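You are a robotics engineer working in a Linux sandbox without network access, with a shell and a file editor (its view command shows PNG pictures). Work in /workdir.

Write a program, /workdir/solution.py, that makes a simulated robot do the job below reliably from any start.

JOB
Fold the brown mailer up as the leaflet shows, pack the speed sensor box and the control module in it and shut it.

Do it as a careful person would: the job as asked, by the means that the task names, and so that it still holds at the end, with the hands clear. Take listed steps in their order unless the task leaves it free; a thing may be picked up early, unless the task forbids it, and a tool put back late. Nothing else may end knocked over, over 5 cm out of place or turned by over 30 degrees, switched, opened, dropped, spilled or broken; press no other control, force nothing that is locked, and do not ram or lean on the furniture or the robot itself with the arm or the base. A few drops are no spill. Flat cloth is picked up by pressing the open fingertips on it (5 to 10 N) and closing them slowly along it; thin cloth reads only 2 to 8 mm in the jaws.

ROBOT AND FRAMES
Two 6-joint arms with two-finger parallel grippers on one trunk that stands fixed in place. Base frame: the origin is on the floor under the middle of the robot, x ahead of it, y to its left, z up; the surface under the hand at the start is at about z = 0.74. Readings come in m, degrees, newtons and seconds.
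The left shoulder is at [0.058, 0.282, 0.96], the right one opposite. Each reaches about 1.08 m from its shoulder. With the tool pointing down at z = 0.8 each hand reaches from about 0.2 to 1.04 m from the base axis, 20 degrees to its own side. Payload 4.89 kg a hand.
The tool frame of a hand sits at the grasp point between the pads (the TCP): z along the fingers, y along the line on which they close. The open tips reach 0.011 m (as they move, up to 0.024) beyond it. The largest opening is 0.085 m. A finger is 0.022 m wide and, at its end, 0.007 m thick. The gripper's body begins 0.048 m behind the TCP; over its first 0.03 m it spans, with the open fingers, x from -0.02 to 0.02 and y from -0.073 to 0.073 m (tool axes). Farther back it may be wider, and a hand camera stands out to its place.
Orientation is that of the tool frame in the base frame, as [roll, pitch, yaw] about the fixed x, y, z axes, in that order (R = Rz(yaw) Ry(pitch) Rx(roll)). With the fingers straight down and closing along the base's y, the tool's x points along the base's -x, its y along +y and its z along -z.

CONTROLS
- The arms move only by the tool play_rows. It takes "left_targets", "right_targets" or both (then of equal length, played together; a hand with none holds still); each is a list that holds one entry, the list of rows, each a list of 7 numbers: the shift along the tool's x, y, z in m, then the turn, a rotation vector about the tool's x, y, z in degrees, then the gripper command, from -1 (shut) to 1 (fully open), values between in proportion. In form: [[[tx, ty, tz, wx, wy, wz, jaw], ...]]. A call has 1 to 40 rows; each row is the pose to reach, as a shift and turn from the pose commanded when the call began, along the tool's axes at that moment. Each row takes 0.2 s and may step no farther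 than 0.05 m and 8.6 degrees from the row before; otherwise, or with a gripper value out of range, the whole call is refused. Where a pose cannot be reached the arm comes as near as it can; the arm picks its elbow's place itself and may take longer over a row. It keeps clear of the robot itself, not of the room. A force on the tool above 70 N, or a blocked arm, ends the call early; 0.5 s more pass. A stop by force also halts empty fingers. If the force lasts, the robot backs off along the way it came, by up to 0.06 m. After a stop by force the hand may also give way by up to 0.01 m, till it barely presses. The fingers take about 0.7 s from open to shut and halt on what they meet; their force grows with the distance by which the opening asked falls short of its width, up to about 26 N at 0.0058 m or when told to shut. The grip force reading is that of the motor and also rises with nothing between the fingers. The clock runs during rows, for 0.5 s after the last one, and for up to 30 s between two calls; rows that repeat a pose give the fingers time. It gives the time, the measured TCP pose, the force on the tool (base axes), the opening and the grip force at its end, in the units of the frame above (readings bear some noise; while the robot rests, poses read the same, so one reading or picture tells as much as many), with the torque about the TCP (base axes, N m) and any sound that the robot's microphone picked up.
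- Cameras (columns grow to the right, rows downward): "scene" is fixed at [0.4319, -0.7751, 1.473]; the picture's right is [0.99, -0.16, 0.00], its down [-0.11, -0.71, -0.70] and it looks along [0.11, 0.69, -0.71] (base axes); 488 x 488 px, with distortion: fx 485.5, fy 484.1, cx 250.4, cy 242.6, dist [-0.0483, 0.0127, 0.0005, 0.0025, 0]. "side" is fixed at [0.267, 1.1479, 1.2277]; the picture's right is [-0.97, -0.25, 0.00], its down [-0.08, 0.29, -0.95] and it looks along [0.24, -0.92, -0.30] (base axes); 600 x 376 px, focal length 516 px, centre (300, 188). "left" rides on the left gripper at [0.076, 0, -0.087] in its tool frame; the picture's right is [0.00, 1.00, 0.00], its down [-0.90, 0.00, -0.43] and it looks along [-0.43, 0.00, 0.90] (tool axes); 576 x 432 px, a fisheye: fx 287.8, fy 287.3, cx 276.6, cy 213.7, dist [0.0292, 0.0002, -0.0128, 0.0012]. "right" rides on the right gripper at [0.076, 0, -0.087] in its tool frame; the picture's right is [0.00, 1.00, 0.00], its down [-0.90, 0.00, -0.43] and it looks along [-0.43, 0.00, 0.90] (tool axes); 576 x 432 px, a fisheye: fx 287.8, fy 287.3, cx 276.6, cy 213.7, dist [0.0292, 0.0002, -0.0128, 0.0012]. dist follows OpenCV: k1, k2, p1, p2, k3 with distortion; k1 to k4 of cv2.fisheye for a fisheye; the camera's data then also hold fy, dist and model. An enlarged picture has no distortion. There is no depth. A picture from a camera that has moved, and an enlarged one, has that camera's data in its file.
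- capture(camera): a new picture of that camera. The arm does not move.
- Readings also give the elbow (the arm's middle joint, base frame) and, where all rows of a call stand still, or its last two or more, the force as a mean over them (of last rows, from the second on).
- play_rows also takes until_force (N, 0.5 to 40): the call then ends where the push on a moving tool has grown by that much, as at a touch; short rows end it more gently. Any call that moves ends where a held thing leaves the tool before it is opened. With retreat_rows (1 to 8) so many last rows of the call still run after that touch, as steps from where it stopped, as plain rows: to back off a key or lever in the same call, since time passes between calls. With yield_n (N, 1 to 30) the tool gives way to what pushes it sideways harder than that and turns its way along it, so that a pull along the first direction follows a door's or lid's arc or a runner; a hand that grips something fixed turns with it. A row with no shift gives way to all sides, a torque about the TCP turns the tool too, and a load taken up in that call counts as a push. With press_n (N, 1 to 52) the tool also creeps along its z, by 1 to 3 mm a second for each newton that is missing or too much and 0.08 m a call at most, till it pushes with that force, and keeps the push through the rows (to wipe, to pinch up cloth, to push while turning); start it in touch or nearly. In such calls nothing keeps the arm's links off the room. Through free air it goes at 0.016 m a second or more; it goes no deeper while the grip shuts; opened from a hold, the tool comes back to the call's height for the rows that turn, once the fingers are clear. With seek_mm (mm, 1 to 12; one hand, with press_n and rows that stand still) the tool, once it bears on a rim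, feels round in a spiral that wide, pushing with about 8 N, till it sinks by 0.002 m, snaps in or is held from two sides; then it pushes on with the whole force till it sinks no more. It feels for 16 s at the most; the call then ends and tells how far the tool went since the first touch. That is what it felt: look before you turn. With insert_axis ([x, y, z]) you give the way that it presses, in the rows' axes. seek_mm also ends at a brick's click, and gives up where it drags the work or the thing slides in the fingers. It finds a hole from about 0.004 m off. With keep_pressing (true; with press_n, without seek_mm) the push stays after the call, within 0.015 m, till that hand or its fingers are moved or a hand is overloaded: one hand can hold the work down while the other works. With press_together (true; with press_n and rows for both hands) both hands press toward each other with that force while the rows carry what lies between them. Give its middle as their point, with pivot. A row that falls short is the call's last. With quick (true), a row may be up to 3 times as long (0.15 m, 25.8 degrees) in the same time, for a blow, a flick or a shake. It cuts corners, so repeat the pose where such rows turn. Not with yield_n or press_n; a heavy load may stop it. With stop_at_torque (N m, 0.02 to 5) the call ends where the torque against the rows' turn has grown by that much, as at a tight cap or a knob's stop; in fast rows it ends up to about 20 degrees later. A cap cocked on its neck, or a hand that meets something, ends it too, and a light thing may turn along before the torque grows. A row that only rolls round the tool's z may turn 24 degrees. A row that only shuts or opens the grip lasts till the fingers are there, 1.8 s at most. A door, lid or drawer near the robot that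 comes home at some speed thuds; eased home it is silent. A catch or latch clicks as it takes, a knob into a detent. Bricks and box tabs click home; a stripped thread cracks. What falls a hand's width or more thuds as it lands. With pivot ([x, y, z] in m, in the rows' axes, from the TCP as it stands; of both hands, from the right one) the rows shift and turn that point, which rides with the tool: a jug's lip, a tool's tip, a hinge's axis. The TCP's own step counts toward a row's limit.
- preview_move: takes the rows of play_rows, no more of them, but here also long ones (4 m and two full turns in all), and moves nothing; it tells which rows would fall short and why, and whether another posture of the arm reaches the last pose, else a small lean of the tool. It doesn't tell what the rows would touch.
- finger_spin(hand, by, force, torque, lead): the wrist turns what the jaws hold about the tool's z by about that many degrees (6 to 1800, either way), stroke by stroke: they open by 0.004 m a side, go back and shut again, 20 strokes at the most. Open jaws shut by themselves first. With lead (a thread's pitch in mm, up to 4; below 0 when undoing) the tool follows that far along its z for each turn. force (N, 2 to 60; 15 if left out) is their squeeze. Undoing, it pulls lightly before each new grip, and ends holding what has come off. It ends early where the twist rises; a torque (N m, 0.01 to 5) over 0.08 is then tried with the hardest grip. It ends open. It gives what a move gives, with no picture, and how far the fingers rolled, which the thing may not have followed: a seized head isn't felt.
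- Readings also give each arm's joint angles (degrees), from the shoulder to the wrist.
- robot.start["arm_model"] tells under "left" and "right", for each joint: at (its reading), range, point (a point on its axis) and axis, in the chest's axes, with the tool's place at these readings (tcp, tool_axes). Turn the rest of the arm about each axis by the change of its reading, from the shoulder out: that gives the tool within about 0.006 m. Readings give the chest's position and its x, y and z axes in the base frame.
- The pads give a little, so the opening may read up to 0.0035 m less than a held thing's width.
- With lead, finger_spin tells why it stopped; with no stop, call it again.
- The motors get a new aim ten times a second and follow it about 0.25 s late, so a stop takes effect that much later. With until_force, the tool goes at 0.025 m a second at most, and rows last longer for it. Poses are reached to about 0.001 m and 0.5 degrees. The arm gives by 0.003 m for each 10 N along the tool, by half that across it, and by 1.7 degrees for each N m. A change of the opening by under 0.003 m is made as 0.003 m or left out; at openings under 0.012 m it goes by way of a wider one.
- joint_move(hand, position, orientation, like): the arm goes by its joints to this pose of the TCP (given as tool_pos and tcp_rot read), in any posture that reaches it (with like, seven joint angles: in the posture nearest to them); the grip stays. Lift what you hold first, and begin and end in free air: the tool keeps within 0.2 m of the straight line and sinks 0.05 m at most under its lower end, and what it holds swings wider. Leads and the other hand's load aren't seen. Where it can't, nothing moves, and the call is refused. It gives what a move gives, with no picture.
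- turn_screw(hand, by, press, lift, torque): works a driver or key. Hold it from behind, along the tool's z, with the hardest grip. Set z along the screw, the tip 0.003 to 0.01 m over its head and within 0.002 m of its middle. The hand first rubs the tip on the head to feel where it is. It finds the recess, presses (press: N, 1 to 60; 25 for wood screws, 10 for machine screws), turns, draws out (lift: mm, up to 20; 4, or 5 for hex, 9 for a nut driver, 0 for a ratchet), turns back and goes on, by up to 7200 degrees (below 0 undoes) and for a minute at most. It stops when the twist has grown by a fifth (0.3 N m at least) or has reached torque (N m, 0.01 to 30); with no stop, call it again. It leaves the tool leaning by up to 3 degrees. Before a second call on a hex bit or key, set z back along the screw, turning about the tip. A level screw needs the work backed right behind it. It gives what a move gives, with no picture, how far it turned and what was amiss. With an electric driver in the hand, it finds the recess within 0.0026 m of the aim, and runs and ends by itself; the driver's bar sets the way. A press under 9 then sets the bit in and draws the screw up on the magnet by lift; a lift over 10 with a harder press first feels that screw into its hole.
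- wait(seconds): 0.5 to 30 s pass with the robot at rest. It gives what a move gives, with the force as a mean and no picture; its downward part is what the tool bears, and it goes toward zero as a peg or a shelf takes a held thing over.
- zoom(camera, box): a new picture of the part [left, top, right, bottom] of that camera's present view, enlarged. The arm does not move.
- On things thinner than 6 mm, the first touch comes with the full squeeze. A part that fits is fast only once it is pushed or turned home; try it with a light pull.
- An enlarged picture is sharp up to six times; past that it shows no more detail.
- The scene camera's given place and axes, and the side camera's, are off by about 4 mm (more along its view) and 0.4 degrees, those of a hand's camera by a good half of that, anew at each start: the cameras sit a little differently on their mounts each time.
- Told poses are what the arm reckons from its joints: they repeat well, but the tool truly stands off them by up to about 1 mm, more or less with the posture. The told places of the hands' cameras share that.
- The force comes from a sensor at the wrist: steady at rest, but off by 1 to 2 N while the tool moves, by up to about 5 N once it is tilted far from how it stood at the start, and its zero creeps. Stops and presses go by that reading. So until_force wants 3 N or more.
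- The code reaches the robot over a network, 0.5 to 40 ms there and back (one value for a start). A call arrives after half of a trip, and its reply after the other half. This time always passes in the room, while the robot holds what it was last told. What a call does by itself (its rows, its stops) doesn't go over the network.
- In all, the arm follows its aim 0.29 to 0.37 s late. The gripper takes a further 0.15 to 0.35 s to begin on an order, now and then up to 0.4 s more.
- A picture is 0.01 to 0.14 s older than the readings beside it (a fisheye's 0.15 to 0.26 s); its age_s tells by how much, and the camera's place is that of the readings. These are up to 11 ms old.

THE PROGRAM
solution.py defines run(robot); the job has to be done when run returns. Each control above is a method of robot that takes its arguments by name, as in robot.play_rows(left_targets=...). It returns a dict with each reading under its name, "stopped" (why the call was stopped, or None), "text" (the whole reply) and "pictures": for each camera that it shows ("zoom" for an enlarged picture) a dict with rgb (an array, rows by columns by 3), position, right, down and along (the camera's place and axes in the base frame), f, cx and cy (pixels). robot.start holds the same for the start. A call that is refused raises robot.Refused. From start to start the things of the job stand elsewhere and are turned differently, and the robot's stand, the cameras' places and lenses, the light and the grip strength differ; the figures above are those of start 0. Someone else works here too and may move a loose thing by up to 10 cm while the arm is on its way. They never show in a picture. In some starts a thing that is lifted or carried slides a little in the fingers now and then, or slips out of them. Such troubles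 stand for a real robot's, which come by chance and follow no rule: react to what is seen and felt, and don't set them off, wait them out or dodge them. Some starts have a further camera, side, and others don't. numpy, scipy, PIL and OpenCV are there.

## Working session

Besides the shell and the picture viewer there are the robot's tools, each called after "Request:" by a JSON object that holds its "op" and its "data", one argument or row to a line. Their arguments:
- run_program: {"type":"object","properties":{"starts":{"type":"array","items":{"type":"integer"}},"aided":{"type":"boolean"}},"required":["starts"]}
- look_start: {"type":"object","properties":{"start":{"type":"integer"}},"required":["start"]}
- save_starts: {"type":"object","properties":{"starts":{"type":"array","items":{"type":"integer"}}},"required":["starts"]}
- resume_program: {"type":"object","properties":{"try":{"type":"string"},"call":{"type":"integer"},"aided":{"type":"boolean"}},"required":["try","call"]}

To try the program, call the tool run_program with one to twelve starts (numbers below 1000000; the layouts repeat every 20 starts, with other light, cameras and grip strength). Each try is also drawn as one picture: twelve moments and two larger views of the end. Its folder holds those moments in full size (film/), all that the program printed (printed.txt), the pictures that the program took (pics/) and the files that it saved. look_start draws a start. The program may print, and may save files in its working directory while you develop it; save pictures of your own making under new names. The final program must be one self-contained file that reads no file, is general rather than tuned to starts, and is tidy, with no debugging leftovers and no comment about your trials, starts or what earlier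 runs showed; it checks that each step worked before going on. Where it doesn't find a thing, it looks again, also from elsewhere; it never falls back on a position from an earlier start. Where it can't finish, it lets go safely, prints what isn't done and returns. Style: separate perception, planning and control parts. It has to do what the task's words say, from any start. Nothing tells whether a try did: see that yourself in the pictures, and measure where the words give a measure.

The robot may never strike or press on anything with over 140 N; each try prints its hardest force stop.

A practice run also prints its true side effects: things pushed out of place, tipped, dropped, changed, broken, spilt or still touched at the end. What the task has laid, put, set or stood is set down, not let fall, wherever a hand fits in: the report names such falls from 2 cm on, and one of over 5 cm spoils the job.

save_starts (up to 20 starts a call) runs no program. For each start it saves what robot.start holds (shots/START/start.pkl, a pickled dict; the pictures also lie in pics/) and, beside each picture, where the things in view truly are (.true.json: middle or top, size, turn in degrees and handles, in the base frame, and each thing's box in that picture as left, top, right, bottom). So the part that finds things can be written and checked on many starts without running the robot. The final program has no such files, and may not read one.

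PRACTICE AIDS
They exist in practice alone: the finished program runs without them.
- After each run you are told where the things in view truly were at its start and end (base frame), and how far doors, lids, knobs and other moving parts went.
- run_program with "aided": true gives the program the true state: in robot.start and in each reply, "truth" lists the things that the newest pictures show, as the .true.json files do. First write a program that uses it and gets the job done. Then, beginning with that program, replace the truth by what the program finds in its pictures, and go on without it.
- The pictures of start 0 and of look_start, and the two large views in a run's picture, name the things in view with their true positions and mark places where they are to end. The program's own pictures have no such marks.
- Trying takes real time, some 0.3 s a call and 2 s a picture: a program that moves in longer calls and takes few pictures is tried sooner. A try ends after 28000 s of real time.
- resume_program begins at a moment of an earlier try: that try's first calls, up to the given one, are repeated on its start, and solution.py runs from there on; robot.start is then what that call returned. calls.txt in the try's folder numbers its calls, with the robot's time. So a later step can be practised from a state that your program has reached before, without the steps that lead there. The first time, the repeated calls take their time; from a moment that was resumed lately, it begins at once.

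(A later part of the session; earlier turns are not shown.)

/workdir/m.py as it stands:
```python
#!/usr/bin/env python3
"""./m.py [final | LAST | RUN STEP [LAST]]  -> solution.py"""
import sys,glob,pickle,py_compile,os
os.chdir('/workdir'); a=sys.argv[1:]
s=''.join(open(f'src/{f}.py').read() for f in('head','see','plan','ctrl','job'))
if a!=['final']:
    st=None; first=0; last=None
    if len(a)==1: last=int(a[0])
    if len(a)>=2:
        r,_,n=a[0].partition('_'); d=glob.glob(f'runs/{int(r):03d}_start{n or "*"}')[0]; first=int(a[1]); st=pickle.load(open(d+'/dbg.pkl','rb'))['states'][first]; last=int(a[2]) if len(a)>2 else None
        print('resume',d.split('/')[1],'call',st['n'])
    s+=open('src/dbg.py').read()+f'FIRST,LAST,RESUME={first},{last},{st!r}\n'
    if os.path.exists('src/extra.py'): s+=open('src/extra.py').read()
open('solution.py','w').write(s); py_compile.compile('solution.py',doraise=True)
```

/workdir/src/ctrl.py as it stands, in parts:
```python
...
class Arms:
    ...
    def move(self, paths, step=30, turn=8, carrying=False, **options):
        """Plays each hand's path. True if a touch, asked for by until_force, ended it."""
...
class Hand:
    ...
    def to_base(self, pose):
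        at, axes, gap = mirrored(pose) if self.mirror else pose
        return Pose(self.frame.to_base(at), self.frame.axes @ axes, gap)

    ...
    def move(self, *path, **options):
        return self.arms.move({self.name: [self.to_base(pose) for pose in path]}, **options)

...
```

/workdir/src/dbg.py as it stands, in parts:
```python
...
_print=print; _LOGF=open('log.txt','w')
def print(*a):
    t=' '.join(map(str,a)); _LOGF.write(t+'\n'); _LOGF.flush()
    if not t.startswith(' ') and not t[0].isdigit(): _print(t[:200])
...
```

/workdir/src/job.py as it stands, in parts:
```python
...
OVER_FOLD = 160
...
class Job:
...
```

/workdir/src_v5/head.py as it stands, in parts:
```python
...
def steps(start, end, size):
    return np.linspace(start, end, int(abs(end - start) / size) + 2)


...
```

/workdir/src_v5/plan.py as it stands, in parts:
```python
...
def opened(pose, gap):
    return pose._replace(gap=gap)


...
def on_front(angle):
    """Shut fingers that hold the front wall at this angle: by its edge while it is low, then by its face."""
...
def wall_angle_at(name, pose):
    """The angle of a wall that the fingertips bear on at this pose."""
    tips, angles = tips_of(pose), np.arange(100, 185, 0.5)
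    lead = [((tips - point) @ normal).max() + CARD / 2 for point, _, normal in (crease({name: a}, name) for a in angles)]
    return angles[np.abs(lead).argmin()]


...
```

View /workdir/runs/061_start37/film.png

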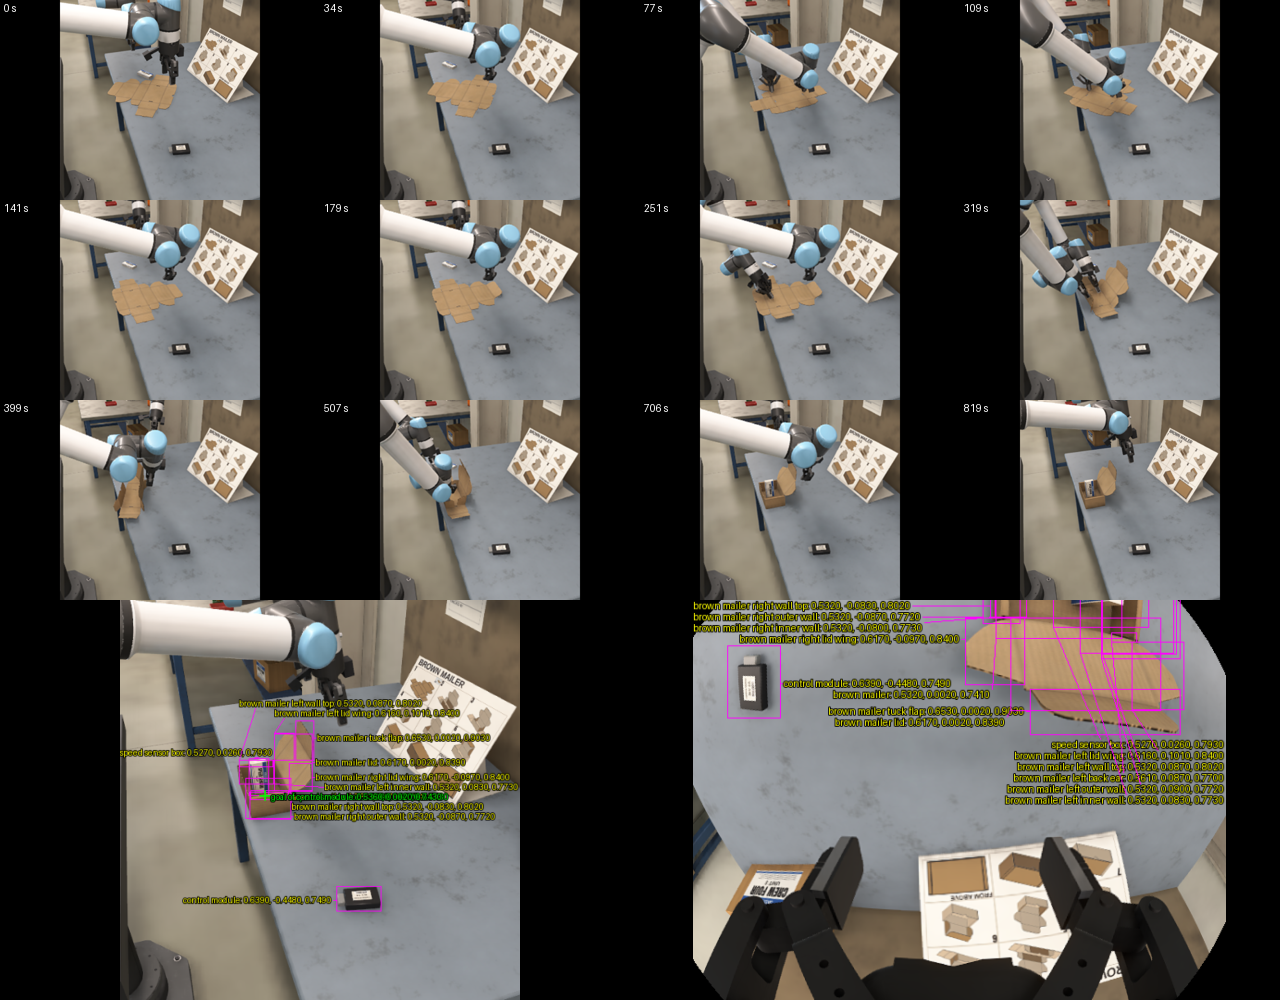

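```bash
cd /workdir; cp -r src src_v6; cp solution.py dev/solution_v6.py
ls runs/062_start40 runs/062_start40/film; python - <<'E'
from PIL import Image, ImageDraw
import glob
ims=[]
for s in range(40,50):
    f=sorted(glob.glob(f'runs/062_start{s}/pics/*_right.png'),key=lambda p:int(p.split('/')[-1].split('_')[0]))[-1]
    im=Image.open(f).convert('RGB').crop((130,40,450,280)); ImageDraw.Draw(im).text((4,4),str(s),fill=(255,0,0)); ims.append(im)
W=Image.new('RGB',(320*4,240*3))
for i,im in enumerate(ims): W.paste(im,(320*(i%4),240*(i//4)))
W.save('v/end62.png')
E
```

```text
runs/062_start40:
calls.txt
film
film.png
pics
printed.txt
solution.py

runs/062_start40/film:
00_0s.png
01_39s.png
02_78s.png
03_110s.png
04_139s.png
05_181s.png
06_263s.png
07_328s.png
08_412s.png
09_518s.png
10_715s.png
11_795s.png
```

View /workdir/v/end62.png

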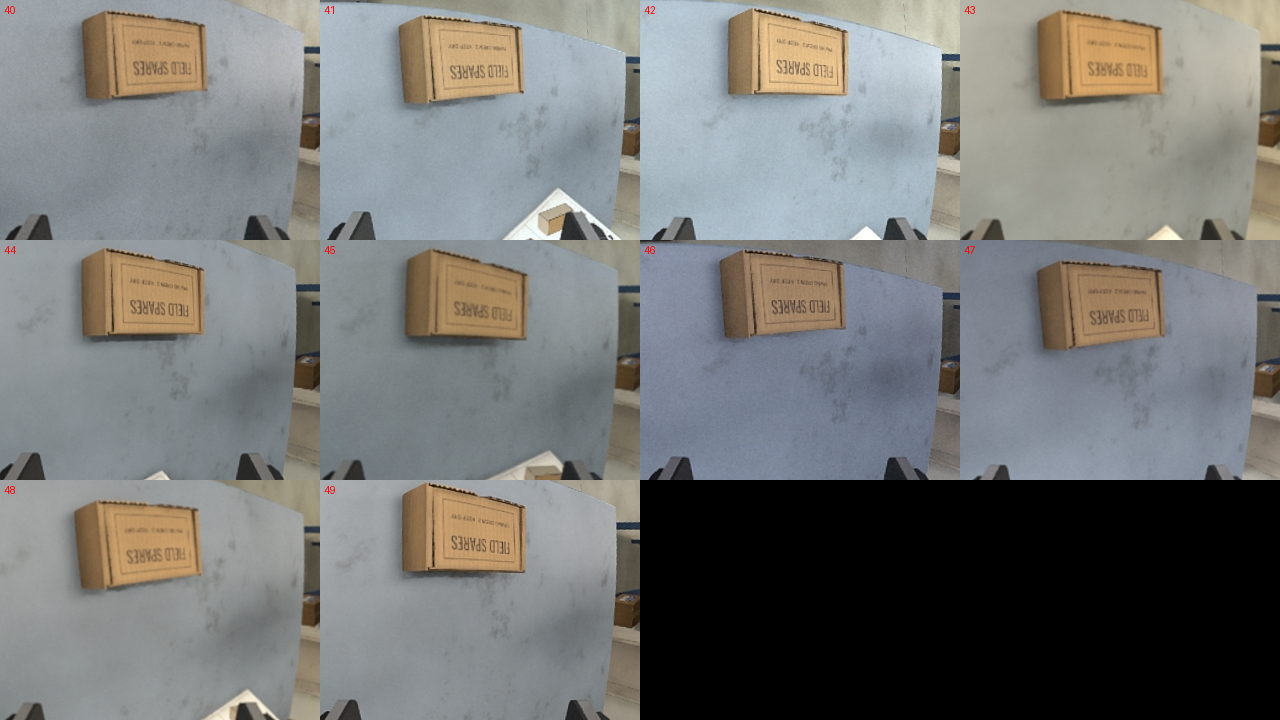

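```bash
cd /workdir; ./m.py 13; cat dev/trail.py; cat runs/059_start39/log.txt | cut -c1-200 | head -50
```

```text
import pickle,sys,glob,numpy as np
np.set_printoptions(precision=1,suppress=True,linewidth=200)
d=pickle.load(open(f'/workdir/runs/{int(sys.argv[1]):03d}_start{sys.argv[2]}/dbg.pkl','rb')); a,b=int(sys.argv[3]),int(sys.argv[4]); hs=sys.argv[5:] or ['left','right']
for n,t,H in d['trail']:
    if a<=n<=b: print(n,round(t,1),*[f"| {h[0]} {np.array(H[h][0])*1000-[0,0,740]} w={H[h][2]*1000:.1f} F={np.array(H[h][3])}" for h in hs])
  [6] edge 461.0 at [-91.6 166.3] 126.3 mis 0.001 err [ 0.3 -0.3] -0.2
0 find the mailer and th t=4 F=2
  [33] look at [-0.7 64.6] 66.2 mis 0.003 err [-1.   0.3] -0.3
  [48] look at [10.5 18.1] 19.1 mis 0.003 err [-1.4 -0.4] -0.0
  [63] look at [ 1.4 -0.1] 0.7 mis 0.003 err [-0.6 -0.7] -0.3
1 lay the blank straight t=120 F=13
  [77] cal [-0.2 -0.2 -1.3 -0.5  0.6 -0.6] [ 0.6 -0.8 -2.2 -0.6 -1.1 -2.6] at [ 1.7 -0.3] 0.9 mis 0.002 err [-0.3 -0.9] -0.1
2 measure the cameras ag t=139 F=3
  [96] look at [ 1.1 -0.8] 0.7 mis 0.002 err [-0.3 -1. ] 0.1 tuck=24
3 raise the tuck flap of t=176 F=29
  [114] look at [-0.1  0.1] 0.6 mis 0.002 err [-0.5 -1.1] 0.0 Rinner=25/26
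4 raise the right inner  t=206 F=27
  [132] look at [0.8 1.2] 0.7 mis 0.002 err [-0.6 -0.9] 0.1 Linner=25/26
5 raise the left inner w t=238 F=31
  [149] look at [-0.6  2.2] 2.7 mis 0.002 err [-0.6 -0.8] 0.1 back=48 lid=6/5 tuck=33/33
6 raise the lid off the  t=278 F=34
   [160] NOTE stopped in row 11 (left hand): the force on the tool passed its limit at 70 N (the readings are from after the stop); the commanded pose is now the measured one
Trouble while trying to fold the front wall up: a move ended early (stopped in row 11 (left hand): the force on the tool passed its limit at 70 N (the readings are from after the stop); the commanded 
Trouble while trying to fold the front wall up: a move ended early (the left hand fell short).
  [169] look at [-3.6 35.5] 10.2 mis 0.008 err [-0.7  0.6] 0.4 front=86 Lfe=-9 Rfe=-10/-10
  [176] pinch at [-1.3  0.9] 0.4  err [-0.9 -0.5] 0.1 back=44/45
  [181] look at [-1.2  0.9] 0.4 mis 0.002 err [-0.6 -0.4] 0.1 front=87 back=44
  [201] look at [-0.3  3.2] 2.7 mis 0.002 err [-0.3 -0.7] 0.1 front=92 Lfe=-31 Rfe=-30
7 fold the front wall up t=388 F=39
  [208] pinch at [ 0.8 -2.4] 0.2  err [-0.7 -1. ] 0.3 back=43/44
  [213] look at [ 0.8 -1. ] 0.1 mis 0.001 err [-0.5 -0.4] -0.1 front=92 back=43
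   [228] NOTE stopped in row 4 (left hand): the held thing left the tool; the commanded pose is now the measured one
  [233] look at [ 1.8 -7.6] -2.2 mis 0.002 err [-0.2 -0.6] 0.1 front=80 back=90 Lbe=-26/-27 Rbe=-26/-27
8 fold the back wall up t=454 F=41
  [240] pinch at [-1.7 -0.6] 0.4  err [-0.7 -0.8] 0.4 back=87/87
  [255] look at [-1.  -0.3] 0.1 mis 0.002 err [-0.  -0.3] 0.1 front=92 back=77 Rfe=83/83 Rbe=84/79
9 fold the right ears in t=512 F=4
  [260] pinch at [-0.6 -0.2] 0.1  err [0.2 0.6] 0.1 back=77/77
  [275] look at [-1.  -0.8] 0.1 mis 0.002 front=93 back=78 Lfe=89/82 Lbe=82/81
10 fold the left ears in t=567 F=4
  [280] pinch at [-0.8 -0.4] 0.1  err [-0.   0.4] 0.1 back=78/78
   [294] NOTE heard: click
  [303] look at [-0.7 -0.4] 0.1 mis 0.001 err [0.3 0.6] 0.1 front=93 back=90 Louter=90/90 Ltop=90/86 Linner=90/94
11 roll the left side wal t=618 F=48
  [308] pinch at [-1.8 -0.5] 0.6  err [-0.8 -0.2] 0.7 back=89/88
   [317] NOTE heard: click
  [327] look at [-0.9  0.2] 0.2 mis 0.002 err [0.1 0.5] -0.1 front=93 back=90 Router=90/90 Rtop=90/92 Rinner=90/88
12 roll the right side wa t=661 F=52
  [332] pinch at [-1.6 -0.5] 0.7  err [-0.6 -0.1] 0.5 back=90/89
  [341] look at [-1.   1.4] 0.3 mis 0.000 err [0. 1.] 0.0 lid=-40/-40
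13 bend the lid back t=688 F=3
  [358] look at [-1.2  1.2] 0.4 mis 0.000 err [-0.2  0.9] 0.0
14 pack the speed sensor  t=717 F=4
  [375] look at [-1.1  1.1] 0.3 mis 0.000 err [-0.1  0.7] -0.0
15 pack the control modul t=744 F=3
```

Request:
{"op": "run_program", "data": {
  "starts": [45,49],
  "aided": true
}}

```text
start 45: the program ran to its end; ended at 549 s after 260 calls; force stops 0; side effects: none; picture: runs/063_start45/film.png
truly, at the start (base frame, m): brown mailer middle [0.429, 0.009, 0.741], turned -116.0 degrees; speed sensor box middle [0.436, 0.241, 0.749], turned -30.0 degrees; brown mailer inside top [0.433, 0.007, 0.743], turned -116.0 degrees; control module middle [0.611, -0.333, 0.749], turned -122.0 degrees; brown mailer right lid wing middle [0.53, -0.151, 0.741], turned to 0.0 degrees (shut 90.0, open 0.0); brown mailer left inner wall middle [0.511, 0.174, 0.741], turned to -0.0 degrees (shut 90.0, open 0.0); brown mailer right back ear middle [0.454, -0.123, 0.741], turned to 0.0 degrees (shut 90.0, open 0.0); brown mailer left wall top middle [0.496, 0.145, 0.741], turned to -0.0 degrees (shut 90.0, open 0.0); brown mailer left back ear middle [0.548, 0.07, 0.741], turned to 0.0 degrees (shut 90.0, open 0.0); brown mailer right inner wall middle [0.348, -0.156, 0.741], turned to -0.0 degrees (shut 90.0, open 0.0); brown mailer left outer wall middle [0.482, 0.115, 0.741], turned to -0.0 degrees (shut 90.0, open 0.0); leaflet middle [0.869, 0.042, 0.873], turned -92.0 degrees; brown mailer left lid wing middle [0.618, 0.026, 0.741], turned to 0.0 degrees (shut 90.0, open 0.0); brown mailer right wall top middle [0.362, -0.127, 0.741], turned to -0.0 degrees (shut 90.0, open 0.0); brown mailer right outer wall middle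 [0.377, -0.097, 0.741], turned to -0.0 degrees (shut 90.0, open 0.0); brown mailer lid middle [0.574, -0.062, 0.741], turned to -0.0 degrees (shut 90.0, open 0.0)
truly, at the end (base frame, m): brown mailer middle [0.445, 0.001, 0.741], turned -91.0 degrees; speed sensor box middle [0.453, 0.385, 0.749], turned -31.0 degrees; brown mailer inside top [0.449, 0.001, 0.743], turned -91.0 degrees; control module middle [0.611, -0.333, 0.749], turned -122.0 degrees; brown mailer right lid wing middle [0.496, -0.099, 0.852], turned to 0.1 degrees (shut 90.0, open 0.0); brown mailer left lid wing middle [0.499, 0.099, 0.852], turned to 0.1 degrees (shut 90.0, open 0.0); brown mailer tuck flap middle [0.483, 0.001, 0.923], turned to 34.7 degrees (shut 90.0, open 0.0); brown mailer left wall top middle [0.447, 0.086, 0.801], turned to 92.6 degrees (shut 90.0, open 0.0); brown mailer right wall top middle [0.444, -0.084, 0.801], turned to 93.4 degrees (shut 90.0, open 0.0); brown mailer lid middle [0.498, 0.0, 0.851], turned to 0.4 degrees (shut 90.0, open 0.0); brown mailer right back ear middle [0.473, -0.084, 0.77], turned to 89.4 degrees (shut 90.0, open 0.0); brown mailer left back ear middle [0.476, 0.086, 0.77], turned to 89.4 degrees (shut 90.0, open 0.0); brown mailer left outer wall middle [0.447, 0.09, 0.772], turned to 89.5 degrees (shut 90.0, open 0.0); brown mailer right outer wall middle [0.444, -0.087, 0.772], turned to 89.6 degrees (shut 90.0, open 0.0); brown mailer left inner wall middle [0.447, 0.083, 0.772], turned to 86.7 degrees (shut 90.0, open 0.0); brown mailer right inner wall middle [0.444, -0.08, 0.772], turned to 85.9 degrees (shut 90.0, open 0.0)
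truly, parts that move: brown mailer right lid wing turns from 90 (shut) to 0 (open) degrees: 0 at the start, 0 to 0.1 on the way, 0.1 at the end; brown mailer left inner wall turns from 90 (shut) to 0 (open) degrees: -0 at the start, -0.1 to 137.2 on the way, 86.7 at the end; brown mailer right back ear turns from 90 (shut) to 0 (open) degrees: 0 at the start, -56.9 to 154.1 on the way, 89.4 at the end; brown mailer left wall top turns from 90 (shut) to 0 (open) degrees: -0 at the start, -0 to 94.6 on the way, 92.6 at the end; brown mailer left back ear turns from 90 (shut) to 0 (open) degrees: 0 at the start, -56.9 to 158.3 on the way, 89.4 at the end; brown mailer right inner wall turns from 90 (shut) to 0 (open) degrees: -0 at the start, -0.1 to 138.3 on the way, 85.9 at the end; brown mailer left outer wall turns from 90 (shut) to 0 (open) degrees: -0 at the start, -0.1 to 90.5 on the way, 89.5 at the end; brown mailer left lid wing turns from 90 (shut) to 0 (open) degrees: 0 at the start, 0 to 0.1 on the way, 0.1 at the end
The mailer is folded, packed and shut.

start 49: the program ran to its end; ended at 591 s after 293 calls; force stops 0; side effects: none; picture: runs/063_start49/film.png
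truly, at the start (base frame, m): brown mailer middle [0.55, 0.042, 0.741], turned -129.0 degrees; speed sensor box middle [0.412, 0.322, 0.749], turned -169.0 degrees; brown mailer inside top [0.553, 0.039, 0.743], turned -129.0 degrees; control module middle [0.455, -0.3, 0.749], turned 27.0 degrees; brown mailer left front ear middle [0.556, 0.176, 0.741], turned to -0.0 degrees (shut 90.0, open 0.0); brown mailer left inner wall middle [0.667, 0.184, 0.741], turned to -0.0 degrees (shut 90.0, open 0.0); brown mailer left wall top middle [0.646, 0.159, 0.741], turned to -0.0 degrees (shut 90.0, open 0.0); brown mailer left outer wall middle [0.625, 0.134, 0.741], turned to -0.0 degrees (shut 90.0, open 0.0); brown mailer right lid wing middle [0.613, -0.137, 0.741], turned to 0.0 degrees (shut 90.0, open 0.0); brown mailer right back ear middle [0.544, -0.092, 0.741], turned to 0.0 degrees (shut 90.0, open 0.0); brown mailer right inner wall middle [0.433, -0.101, 0.741], turned to -0.0 degrees (shut 90.0, open 0.0); brown mailer left back ear middle [0.68, 0.074, 0.741], turned to 0.0 degrees (shut 90.0, open 0.0); brown mailer right wall top middle [0.454, -0.076, 0.741], turned to -0.0 degrees (shut 90.0, open 0.0); brown mailer front wall middle [0.487, 0.093, 0.741], turned to 0.0 degrees (shut 90.0, open 0.0); brown mailer right outer wall middle [0.475, -0.05, 0.741], turned to -0.0 degrees (shut 90.0, open 0.0); brown mailer lid middle [0.675, -0.06, 0.741], turned to -0.0 degrees (shut 90.0, open 0.0)
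truly, at the end (base frame, m): brown mailer middle [0.448, 0.0, 0.741], turned -89.0 degrees; speed sensor box middle [0.53, 0.386, 0.749], turned -169.0 degrees; brown mailer inside top [0.452, 0.0, 0.743], turned -89.0 degrees; control module middle [0.528, -0.385, 0.749], turned 26.0 degrees; brown mailer left lid wing middle [0.499, 0.099, 0.852], turned to 0.1 degrees (shut 90.0, open 0.0); brown mailer right lid wing middle [0.502, -0.098, 0.852], turned to 0.1 degrees (shut 90.0, open 0.0); brown mailer tuck flap middle [0.486, 0.0, 0.923], turned to 32.8 degrees (shut 90.0, open 0.0); brown mailer left wall top middle [0.447, 0.085, 0.801], turned to 90.9 degrees (shut 90.0, open 0.0); brown mailer right wall top middle [0.449, -0.085, 0.801], turned to 93.2 degrees (shut 90.0, open 0.0); brown mailer lid middle [0.5, 0.0, 0.851], turned to 0.7 degrees (shut 90.0, open 0.0); brown mailer left back ear middle [0.476, 0.085, 0.77], turned to 89.4 degrees (shut 90.0, open 0.0); brown mailer right back ear middle [0.479, -0.085, 0.77], turned to 89.4 degrees (shut 90.0, open 0.0); brown mailer left outer wall middle [0.447, 0.088, 0.772], turned to 89.5 degrees (shut 90.0, open 0.0); brown mailer right outer wall middle [0.449, -0.089, 0.772], turned to 89.5 degrees (shut 90.0, open 0.0); brown mailer left inner wall middle [0.447, 0.081, 0.772], turned to 88.4 degrees (shut 90.0, open 0.0); brown mailer right inner wall middle [0.449, -0.082, 0.772], turned to 86.1 degrees (shut 90.0, open 0.0)
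truly, parts that move: brown mailer left front ear turns from 90 (shut) to 0 (open) degrees: -0 at the start, -68.3 to 159.1 on the way, 89.4 at the end; brown mailer left inner wall turns from 90 (shut) to 0 (open) degrees: -0 at the start, -0.1 to 135.5 on the way, 88.4 at the end; brown mailer left wall top turns from 90 (shut) to 0 (open) degrees: -0 at the start, -0 to 92.3 on the way, 90.9 at the end; brown mailer left outer wall turns from 90 (shut) to 0 (open) degrees: -0 at the start, -0.1 to 90.5 on the way, 89.5 at the end; brown mailer right lid wing turns from 90 (shut) to 0 (open) degrees: 0 at the start, 0 to 0.1 on the way, 0.1 at the end; brown mailer right back ear turns from 90 (shut) to 0 (open) degrees: 0 at the start, -50.4 to 156.3 on the way, 89.4 at the end; brown mailer right inner wall turns from 90 (shut) to 0 (open) degrees: -0 at the start, -0.1 to 139.2 on the way, 86.1 at the end; brown mailer left back ear turns from 90 (shut) to 0 (open) degrees: 0 at the start, -50.4 to 154.5 on the way, 89.4 at the end
The mailer is folded, packed and shut.
```

```bash
cd /workdir; python dev/trail.py 59 39 149 168; echo; python dev/trail.py 59 39 181 200; echo; grep -n "" runs/062_start49/calls.txt | sed -n 150,200p | cut -c1-220
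```

```text
150 281.4 | l [575.9  53.3  79. ] w=0.0 F=[1.6 0.7 0. ] | r [ 651.5 -210.4  276. ] w=84.8 F=[0.6 3.5 1.8]
152 282.6 | l [575.8  53.   36.7] w=0.0 F=[ 1.4 -0.1 -0.4] | r [ 651.4 -210.4  276.2] w=84.8 F=[0.6 3.2 1.8]
153 284.6 | l [576.   53.4  26.3] w=0.0 F=[0.6 0.3 7.8] | r [ 651.3 -210.4  276.2] w=84.8 F=[0.9 3.3 1.6]
154 285.8 | l [575.9  53.5  25.8] w=0.0 F=[-1.3  1.4 20.5] | r [ 650.7 -210.5  276.4] w=84.8 F=[0.5 3.2 2.1]
155 287.0 | l [575.9  53.5  25.6] w=0.0 F=[-3.3  2.1 33.7] | r [ 650.5 -210.5  276.6] w=84.8 F=[0.7 3.2 2.3]
156 288.0 | l [575.9  53.5  25.5] w=0.0 F=[-4.   2.4 38.5] | r [ 650.4 -210.5  276.7] w=84.8 F=[0.5 3.3 1.8]
157 295.5 | l [576.1  53.5  25.5] w=0.0 F=[-3.9  2.  38.5] | r [417.3 -50.6  39.7] w=0.0 F=[-0.3 -0.9  0.2]
158 297.9 | l [576.1  53.5  25.5] w=0.0 F=[-3.5  1.9 38.3] | r [426.3 -50.3   9.3] w=0.0 F=[-4.3  0.1  0.1]
159 305.9 | l [576.5  53.2  25.4] w=0.0 F=[-2.1  1.2 38.2] | r [519.6 -45.8  55.8] w=0.0 F=[-3.9 -2.5  4.8]
160 308.6 | l [577.1  52.4  27.4] w=10.0 F=[-0.5  0.   6.6] | r [526.2 -45.3  50.7] w=0.0 F=[-1.3 -0.2  5.6]
161 310.5 | l [576.9  52.7  28.1] w=22.7 F=[ 2.3 -1.3  2.3] | r [526.3 -45.3  50.8] w=0.0 F=[-2.3 -0.2  5.7]
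162 311.9 | l [576.7  52.6  27.7] w=35.6 F=[ 1.6 -1.8  1.7] | r [526.3 -45.3  50.8] w=0.0 F=[-2.1 -0.1  5.9]
163 313.3 | l [572.1  63.6  41.5] w=34.8 F=[ 1.1  0.  -0.3] | r [526.7 -45.3  50.4] w=0.0 F=[-0.7  0.3  4.5]
164 314.6 | l [556.1  94.1  91. ] w=34.8 F=[ 1.4  0.2 -0.6] | r [526.7 -45.3  50.5] w=0.0 F=[-0.8 -0.4  4.4]
165 316.0 | l [556.3  93.9  90.7] w=34.8 F=[ 1.4  0.2 -0.6] | r [517.9 -46.   66.6] w=0.0 F=[-0.9 -0.1  0.9]
166 317.2 | l [556.3  93.8  90.7] w=34.8 F=[ 1.3  0.2 -0.6] | r [492.2 -46.7 121.6] w=0.0 F=[ 0.1 -0.4  0.3]
167 324.2 | l [652.2 208.3 274.8] w=85.3 F=[ 0.4 -1.1 -0.7] | r [ 652.7 -209.2  274.3] w=85.3 F=[0.2 2.6 1.8]

182 346.5 | l [576.4  52.7  77.8] w=0.0 F=[ 1.2 -0.1 -0.2] | r [ 650.3 -210.3  276.4] w=85.3 F=[0.3 3.2 2. ]
184 347.8 | l [576.4  52.5  35.8] w=0.0 F=[ 1.4  0.1 -0.6] | r [ 650.2 -210.3  276.5] w=85.3 F=[0.1 3.3 1.7]
185 349.8 | l [576.3  52.8  25.9] w=0.0 F=[-0.2  0.5 10.1] | r [ 650.  -210.3  276.5] w=85.3 F=[0.4 3.1 1.8]
186 351.0 | l [576.3  53.   25.5] w=0.0 F=[-2.7  0.6 22.4] | r [ 649.8 -210.3  276.7] w=85.3 F=[0.2 3.2 1.6]
187 352.2 | l [576.4  52.9  25.3] w=0.0 F=[-4.3  1.4 36.5] | r [ 649.7 -210.5  277.1] w=85.3 F=[0.4 3.1 1.6]
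188 353.0 | l [576.4  53.   25.3] w=0.0 F=[-4.8  1.  39. ] | r [ 649.6 -210.5  277.2] w=85.3 F=[0.3 3.4 1.8]
189 360.0 | l [576.6  53.   25.3] w=0.0 F=[-4.7  0.7 39. ] | r [449.1 -43.6  92. ] w=0.0 F=[ 0.7 -0.1  0.3]
190 362.4 | l [576.6  52.9  25.3] w=0.0 F=[-4.8  1.3 38.9] | r [459.4 -44.3  62.1] w=0.0 F=[ 0.1  0.1 -0.6]
191 366.9 | l [576.7  52.9  25.3] w=0.0 F=[-4.1  0.7 38.3] | r [515.7 -43.9  55.2] w=0.0 F=[-1.6 -1.3  3.2]
192 369.7 | l [577.6  53.4  25.5] w=0.0 F=[-1.5  0.9 37.8] | r [524.3 -44.   47.4] w=0.0 F=[-9.6 -2.9  7.2]
193 371.7 | l [578.8  53.4  25.5] w=0.0 F=[ 2.6  0.9 36.7] | r [532.5 -43.8  42.1] w=0.0 F=[-10.3  -2.3   8. ]
194 375.0 | l [578.9  53.4  25.5] w=0.0 F=[ 1.8  1.2 37.6] | r [491.9 -44.2  70. ] w=0.0 F=[ 0.6 -1.  -0.4]
195 377.2 | l [578.9  53.4  25.5] w=0.0 F=[ 2.   1.1 37.2] | r [463. -44.  64.] w=0.0 F=[ 0.5 -0.2  0.4]
196 378.6 | l [578.9  53.4  25.5] w=0.0 F=[ 1.8  1.  37.6] | r [452.1 -44.2 123.6] w=0.0 F=[ 1.5 -0.3 -0.3]
197 380.0 | l [577.   53.1  26.3] w=0.0 F=[1.9 1.1 5.3] | r [452.6 -44.3 123.3] w=0.0 F=[ 1.2 -0.1 -0.3]
198 381.2 | l [575.6  52.7  93.8] w=0.0 F=[ 2.3 -0.1 -0.8] | r [452.9 -44.2 123.3] w=0.0 F=[ 1.2 -0.3 -0.7]
199 388.2 | l [651.  209.9 276.2] w=85.3 F=[ 0.7 -1.2 -1. ] | r [ 650.4 -209.6  277. ] w=85.3 F=[1.1 3.  0.8]

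150:150 271.4 s play_rows
151:151 278.6 s play_rows
152:152 281.1 s play_rows
153:153 289.1 s play_rows
154:154 291.9 s play_rows
155:155 293.9 s play_rows
156:156 295.3 s play_rows
157:157 296.7 s play_rows
158:158 297.9 s play_rows
159:159 299.4 s play_rows
160:160 300.6 s play_rows
161:161 307.6 s play_rows
162:162 307.6 s capture
163:163 307.7 s capture
164:164 312.1 s play_rows
165:165 312.1 s capture
166:166 314.0 s play_rows
167:167 316.0 s play_rows
168:168 317.4 s play_rows
169:169 318.9 s play_rows
170:170 318.9 s capture
171:171 320.6 s play_rows
172:172 322.2 s play_rows
173:173 326.6 s play_rows
174:174 326.6 s capture
175:175 326.6 s capture
176:176 329.9 s play_rows
177:177 329.9 s capture
178:178 331.2 s play_rows
179:179 333.2 s play_rows
180:180 334.4 s play_rows
181:181 335.6 s play_rows
182:182 342.4 s play_rows
183:183 344.9 s play_rows
184:184 349.3 s play_rows
185:185 352.2 s play_rows
186:186 354.2 s play_rows
187:187 357.5 s play_rows
188:188 359.7 s play_rows
189:189 361.8 s play_rows
190:190 363.2 s play_rows
191:191 364.4 s play_rows
192:192 372.1 s play_rows
193:193 372.1 s capture
194:194 372.1 s capture
195:195 376.6 s play_rows
196:196 376.7 s capture
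197:197 378.5 s play_rows
198:198 380.6 s play_rows
199:199 382.6 s play_rows
200:200 384.4 s play_rows
```

```bash
cd /workdir; cat dev/extra_relook.py; cat > src/extra.py <<'E'

def _ff(self):
    spy=self.arms.robot; spy.n=159
    hand=self.hand('right'); self.arms.aims['right']=hand.to_base(on_front(140))
    lacking = OVER_FOLD - wall_angle_at('front', opened(hand.actual, 0)); print('lacking',lacking)
    further=140+min(15,1.1*lacking)
    try: hand.move(*map(on_front, steps(140, further, 1.5)[1:]))
    except Trouble as t: print('T',t)
    _print(self.arms.reading['text'])
    for i in range(3):
        r=spy.wait(seconds=0.5); _print(r['left_gripper_width'],r['left_gripper_force'],r['left_wrist_force'])
    spy.capture(camera='left'); spy.capture(camera='right')
Job.fold_front=_ff
E
./m.py 59_39 7 8
```

```text
_att=DJob.attempt
def _a(s,what,how,*a):
    if not hasattr(s,'fresh'):
        s.fresh=1; s.arms.aims={h:s.arms.sensed(h) for h in HANDS}; s.unsettled=dict(UNSET); s.retreat(); s.look()
    return _att(s,what,how,*a)
DJob.attempt=_a
resume 059_start39 call 149
```

Request:
{"op": "resume_program", "data": {
  "try": "059_start39",
  "call": 159,
  "aided": true
}}

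```text
start 39: the program ran to its end; ended at 312 s after 6 calls; force stops 1, the hardest at 70 N; side effects: wj mailer is still touched; wj mailer front is still touched; picture: runs/064_start39/film.png
truly, at the start (base frame, m): brown mailer middle [0.712, 0.092, 0.741], turned 36.0 degrees; speed sensor box middle [0.584, 0.477, 0.749], turned -84.0 degrees; brown mailer inside top [0.71, 0.095, 0.743], turned 36.0 degrees; control module middle [0.69, -0.211, 0.749], turned -147.0 degrees; brown mailer tuck flap middle [0.571, 0.283, 0.741], turned to -0.0 degrees (shut 90.0, open 0.0); brown mailer left inner wall middle [0.563, -0.017, 0.741], turned to -0.0 degrees (shut 90.0, open 0.0); brown mailer left wall top middle [0.59, 0.002, 0.741], turned to -0.0 degrees (shut 90.0, open 0.0); brown mailer left outer wall middle [0.616, 0.022, 0.741], turned to -0.0 degrees (shut 90.0, open 0.0); brown mailer left front ear middle [0.673, -0.036, 0.741], turned to -0.0 degrees (shut 90.0, open 0.0); brown mailer right lid wing middle [0.696, 0.281, 0.741], turned to 0.0 degrees (shut 90.0, open 0.0); brown mailer lid middle [0.616, 0.222, 0.741], turned to -0.0 degrees (shut 90.0, open 0.0); brown mailer left back ear middle [0.578, 0.093, 0.741], turned to 0.0 degrees (shut 90.0, open 0.0); brown mailer left lid wing middle [0.537, 0.163, 0.741], turned to 0.0 degrees (shut 90.0, open 0.0); brown mailer front wall middle [0.76, 0.026, 0.741], turned to 0.0 degrees (shut 90.0, open 0.0); brown mailer right back ear middle [0.751, 0.22, 0.741], turned to 0.0 degrees (shut 90.0, open 0.0); brown mailer back wall middle [0.664, 0.158, 0.741], turned to -0.0 degrees (shut 90.0, open 0.0)
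truly, at the end (base frame, m): brown mailer middle [0.552, 0.0, 0.741], turned -86.0 degrees; speed sensor box middle [0.584, 0.477, 0.749], turned -84.0 degrees; brown mailer inside top [0.556, 0.0, 0.743], turned -86.0 degrees; control module middle [0.602, -0.385, 0.749], turned -148.0 degrees; brown mailer front wall middle [0.525, -0.002, 0.759], turned to 144.5 degrees (shut 90.0, open 0.0); brown mailer right front ear middle [0.525, -0.108, 0.765], turned to -23.8 degrees (shut 90.0, open 0.0); brown mailer back wall middle [0.624, 0.005, 0.764], turned to 47.9 degrees (shut 90.0, open 0.0); brown mailer left back ear middle [0.615, 0.112, 0.763], turned to 0.1 degrees (shut 90.0, open 0.0); brown mailer left outer wall middle [0.544, 0.118, 0.742], turned to 0.1 degrees (shut 90.0, open 0.0); brown mailer left front ear middle [0.511, 0.103, 0.765], turned to -23.8 degrees (shut 90.0, open 0.0); brown mailer right outer wall middle [0.56, -0.118, 0.742], turned to 0.2 degrees (shut 90.0, open 0.0); brown mailer left wall top middle [0.542, 0.151, 0.742], turned to 0.0 degrees (shut 90.0, open 0.0); brown mailer left lid wing middle [0.667, 0.107, 0.826], turned to 0.3 degrees (shut 90.0, open 0.0); brown mailer right back ear middle [0.63, -0.103, 0.763], turned to 0.1 degrees (shut 90.0, open 0.0); brown mailer right wall top middle [0.562, -0.152, 0.742], turned to 0.1 degrees (shut 90.0, open 0.0); brown mailer lid middle [0.674, 0.008, 0.826], turned to 5.1 degrees (shut 90.0, open 0.0)
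truly, parts that move: brown mailer tuck flap turns from 90 (shut) to 0 (open) degrees: -0 at the start, -0 to 56.5 on the way, 32.6 at the end; brown mailer left inner wall turns from 90 (shut) to 0 (open) degrees: -0 at the start, -0.1 to 58.9 on the way, 26.1 at the end; brown mailer left wall top turns from 90 (shut) to 0 (open) degrees: -0 at the start, -0 to 9.3 on the way, 0 at the end; brown mailer left outer wall turns from 90 (shut) to 0 (open) degrees: -0 at the start, -0 to 0.1 on the way, 0.1 at the end; brown mailer left front ear turns from 90 (shut) to 0 (open) degrees: -0 at the start, -25 to 0.1 on the way, -23.8 at the end; brown mailer right lid wing turns from 90 (shut) to 0 (open) degrees: 0 at the start, 0 to 0.1 on the way, 0.1 at the end; brown mailer lid turns from 90 (shut) to 0 (open) degrees: -0 at the start, -0 to 14.1 on the way, 5.1 at the end; brown mailer left back ear turns from 90 (shut) to 0 (open) degrees: 0 at the start, 0 to 0.2 on the way, 0.1 at the end
lacking 22.0
T a move ended early (stopped in row 11 (left hand): the force on the tool passed its limit at 70 N (the readings are from after the stop); the commanded pose is now the measured one)
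t: 308.6
left_tool_pos: [0.5773, 0.0524, 0.7674]
left_tcp_rot: [-147.7, 13.8, -173.6]
left_wrist_force: [-0.5, 0.0, 6.6]
left_ft_torque: [0.07, 0.27, -0.15]
left_gripper_width: 0.01
left_gripper_force: 0.1
left_joint angles: [13.2, 38.9, 0.0, 120.1, 183.2, 64.1, 21.3]
left_elbow: [0.318, 0.3519, 1.2911]
right_tool_pos: [0.5263, -0.0452, 0.7908]
right_tcp_rot: [180.0, -25.3, 2.5]
right_wrist_force: [-1.3, -0.2, 5.6]
right_ft_torque: [-0.04, -0.07, -0.05]
right_gripper_width: 0.0
right_gripper_force: 24.2
right_joint angles: [30.6, 32.5, 0.0, 120.1, 175.2, 101.6, -154.3]
right_elbow: [0.253, -0.298, 1.3189]
right joints allow a turn about the tool's z of: [330.0, -20.0]
chest position: [-0.0001, -0.0002, 0.9599]
chest axes: [[1.0, -0.0001, 0.0005], [0.0001, 1.0, 0.0001], [-0.0005, -0.0001, 1.0]]
stops so far: 1, the hardest at 70 N
stopped in row 11 (left hand): the force on the tool passed its limit at 70 N (the readings are from after the stop); the commanded pose is now the measured one
0.0 0.1 [1.3, -0.4, 3.2]
0.0 0.0 [1.0, -0.2, 3.2]
0.0 0.1 [1.4, -0.2, 3.3]
The mailer is folded, packed and shut.
```

```bash
cd /workdir; cat > src/extra.py <<'E'

def _ff(self):
    spy=self.arms.robot; spy.n=159
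    hand=self.hand('right'); self.arms.aims['right']=hand.to_base(on_front(140))
    A=steps(140, 155, 1.5)[1:]
    for part in (A[:7],A[7:8],A[8:9],A[9:10],A[10:],[156.5],[158],[159.5],[161]):
        try: hand.move(*map(on_front, part))
        except Trouble as t: print('T',t); break
        r=self.arms.reading; _print(round(part[-1],1),r['left_tool_pos'],r['left_gripper_width'],r['left_gripper_force'],r['left_wrist_force'],r['left_ft_torque'],r['right_wrist_force'])
    spy.capture(camera='left'); spy.capture(camera='right')
Job.fold_front=_ff
E
./m.py 59_39 7 8
```

```text
resume 059_start39 call 149
```

Request:
{"op": "resume_program", "data": {
  "try": "059_start39",
  "call": 159,
  "aided": true
}}

```text
start 39: the program ran to its end; ended at 314 s after 11 calls; force stops 0; side effects: wj mailer is still touched; wj mailer front is still touched; picture: runs/065_start39/film.png
truly, at the start (base frame, m): brown mailer middle [0.712, 0.092, 0.741], turned 36.0 degrees; speed sensor box middle [0.584, 0.477, 0.749], turned -84.0 degrees; brown mailer inside top [0.71, 0.095, 0.743], turned 36.0 degrees; control module middle [0.69, -0.211, 0.749], turned -147.0 degrees; brown mailer tuck flap middle [0.571, 0.283, 0.741], turned to -0.0 degrees (shut 90.0, open 0.0); brown mailer left inner wall middle [0.563, -0.017, 0.741], turned to -0.0 degrees (shut 90.0, open 0.0); brown mailer left wall top middle [0.59, 0.002, 0.741], turned to -0.0 degrees (shut 90.0, open 0.0); brown mailer left outer wall middle [0.616, 0.022, 0.741], turned to -0.0 degrees (shut 90.0, open 0.0); brown mailer left front ear middle [0.673, -0.036, 0.741], turned to -0.0 degrees (shut 90.0, open 0.0); brown mailer right lid wing middle [0.696, 0.281, 0.741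], turned to 0.0 degrees (shut 90.0, open 0.0); brown mailer lid middle [0.616, 0.222, 0.741], turned to -0.0 degrees (shut 90.0, open 0.0); brown mailer left back ear middle [0.578, 0.093, 0.741], turned to 0.0 degrees (shut 90.0, open 0.0); brown mailer left lid wing middle [0.537, 0.163, 0.741], turned to 0.0 degrees (shut 90.0, open 0.0); brown mailer front wall middle [0.76, 0.026, 0.741], turned to 0.0 degrees (shut 90.0, open 0.0); brown mailer right back ear middle [0.751, 0.22, 0.741], turned to 0.0 degrees (shut 90.0, open 0.0); brown mailer back wall middle [0.664, 0.158, 0.741], turned to -0.0 degrees (shut 90.0, open 0.0)
truly, at the end (base frame, m): brown mailer middle [0.554, -0.001, 0.741], turned -85.0 degrees; speed sensor box middle [0.584, 0.477, 0.749], turned -84.0 degrees; brown mailer inside top [0.558, -0.001, 0.743], turned -85.0 degrees; control module middle [0.602, -0.385, 0.749], turned -148.0 degrees; brown mailer front wall middle [0.529, -0.003, 0.754], turned to 154.7 degrees (shut 90.0, open 0.0); brown mailer right front ear middle [0.528, -0.101, 0.771], turned to -56.9 degrees (shut 90.0, open 0.0); brown mailer back wall middle [0.625, 0.005, 0.764], turned to 48.2 degrees (shut 90.0, open 0.0); brown mailer left back ear middle [0.615, 0.112, 0.763], turned to 0.1 degrees (shut 90.0, open 0.0); brown mailer left outer wall middle [0.543, 0.117, 0.742], turned to 0.0 degrees (shut 90.0, open 0.0); brown mailer left front ear middle [0.512, 0.093, 0.771], turned to -56.9 degrees (shut 90.0, open 0.0); brown mailer right outer wall middle [0.564, -0.119, 0.742], turned to 0.2 degrees (shut 90.0, open 0.0); brown mailer left wall top middle [0.541, 0.15, 0.742], turned to 0.0 degrees (shut 90.0, open 0.0); brown mailer right back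 ear middle [0.633, -0.102, 0.763], turned to 0.1 degrees (shut 90.0, open 0.0); brown mailer right wall top middle [0.566, -0.152, 0.742], turned to 0.1 degrees (shut 90.0, open 0.0); brown mailer left lid wing middle [0.666, 0.108, 0.826], turned to 0.3 degrees (shut 90.0, open 0.0); brown mailer lid middle [0.674, 0.009, 0.826], turned to 5.2 degrees (shut 90.0, open 0.0)
truly, parts that move: brown mailer tuck flap turns from 90 (shut) to 0 (open) degrees: -0 at the start, -0 to -0 on the way, -0 at the end; brown mailer left inner wall turns from 90 (shut) to 0 (open) degrees: -0 at the start, -0 to -0 on the way, -0 at the end; brown mailer left wall top turns from 90 (shut) to 0 (open) degrees: -0 at the start, -0 to -0 on the way, 0 at the end; brown mailer left outer wall turns from 90 (shut) to 0 (open) degrees: -0 at the start, -0 to -0 on the way, 0 at the end; brown mailer left front ear turns from 90 (shut) to 0 (open) degrees: -0 at the start, -56.9 to -0 on the way, -56.9 at the end; brown mailer right lid wing turns from 90 (shut) to 0 (open) degrees: 0 at the start, 0 to 0 on the way, 0 at the end; brown mailer lid turns from 90 (shut) to 0 (open) degrees: -0 at the start, -0 to 5.2 on the way, 5.2 at the end; brown mailer left back ear turns from 90 (shut) to 0 (open) degrees: 0 at the start, 0 to 0.1 on the way, 0.1 at the end
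149.5 [0.5767, 0.0533, 0.7653] 0.0 26.8 [-1.4, 1.1, 38.1] [-0.29, 0.43, -0.17] [-7.4, -2.4, 8.3]
150.9 [0.5767, 0.0533, 0.7653] 0.0 27.3 [-1.0, 1.3, 37.8] [-0.35, 0.44, -0.19] [-8.4, -2.1, 7.7]
152.3 [0.5768, 0.0533, 0.7653] 0.0 27.2 [-0.8, 1.4, 37.6] [-0.37, 0.43, -0.17] [-9.7, -1.9, 6.9]
153.6 [0.577, 0.0533, 0.7653] 0.0 26.6 [-0.3, 1.0, 37.6] [-0.36, 0.38, -0.1] [-11.1, -1.3, 7.7]
155.0 [0.5773, 0.0535, 0.7653] 0.0 27.5 [0.8, 1.2, 37.6] [-0.32, 0.37, -0.1] [-10.3, -3.3, 6.2]
156.5 [0.5777, 0.0534, 0.7653] 0.0 27.3 [2.0, 1.0, 37.1] [-0.37, 0.36, -0.09] [-10.7, -2.4, 6.0]
158 [0.5781, 0.0533, 0.7652] 0.0 26.9 [3.2, 1.0, 37.3] [-0.37, 0.36, -0.1] [-11.0, -3.3, 5.2]
159.5 [0.5783, 0.0534, 0.7652] 0.0 27.7 [3.6, 1.1, 37.4] [-0.37, 0.34, -0.08] [-11.0, -2.7, 4.7]
161 [0.5784, 0.0534, 0.7652] 0.0 27.4 [3.7, 0.8, 37.3] [-0.33, 0.28, -0.05] [-10.9, -3.9, 4.6]
The mailer is folded, packed and shut.
```

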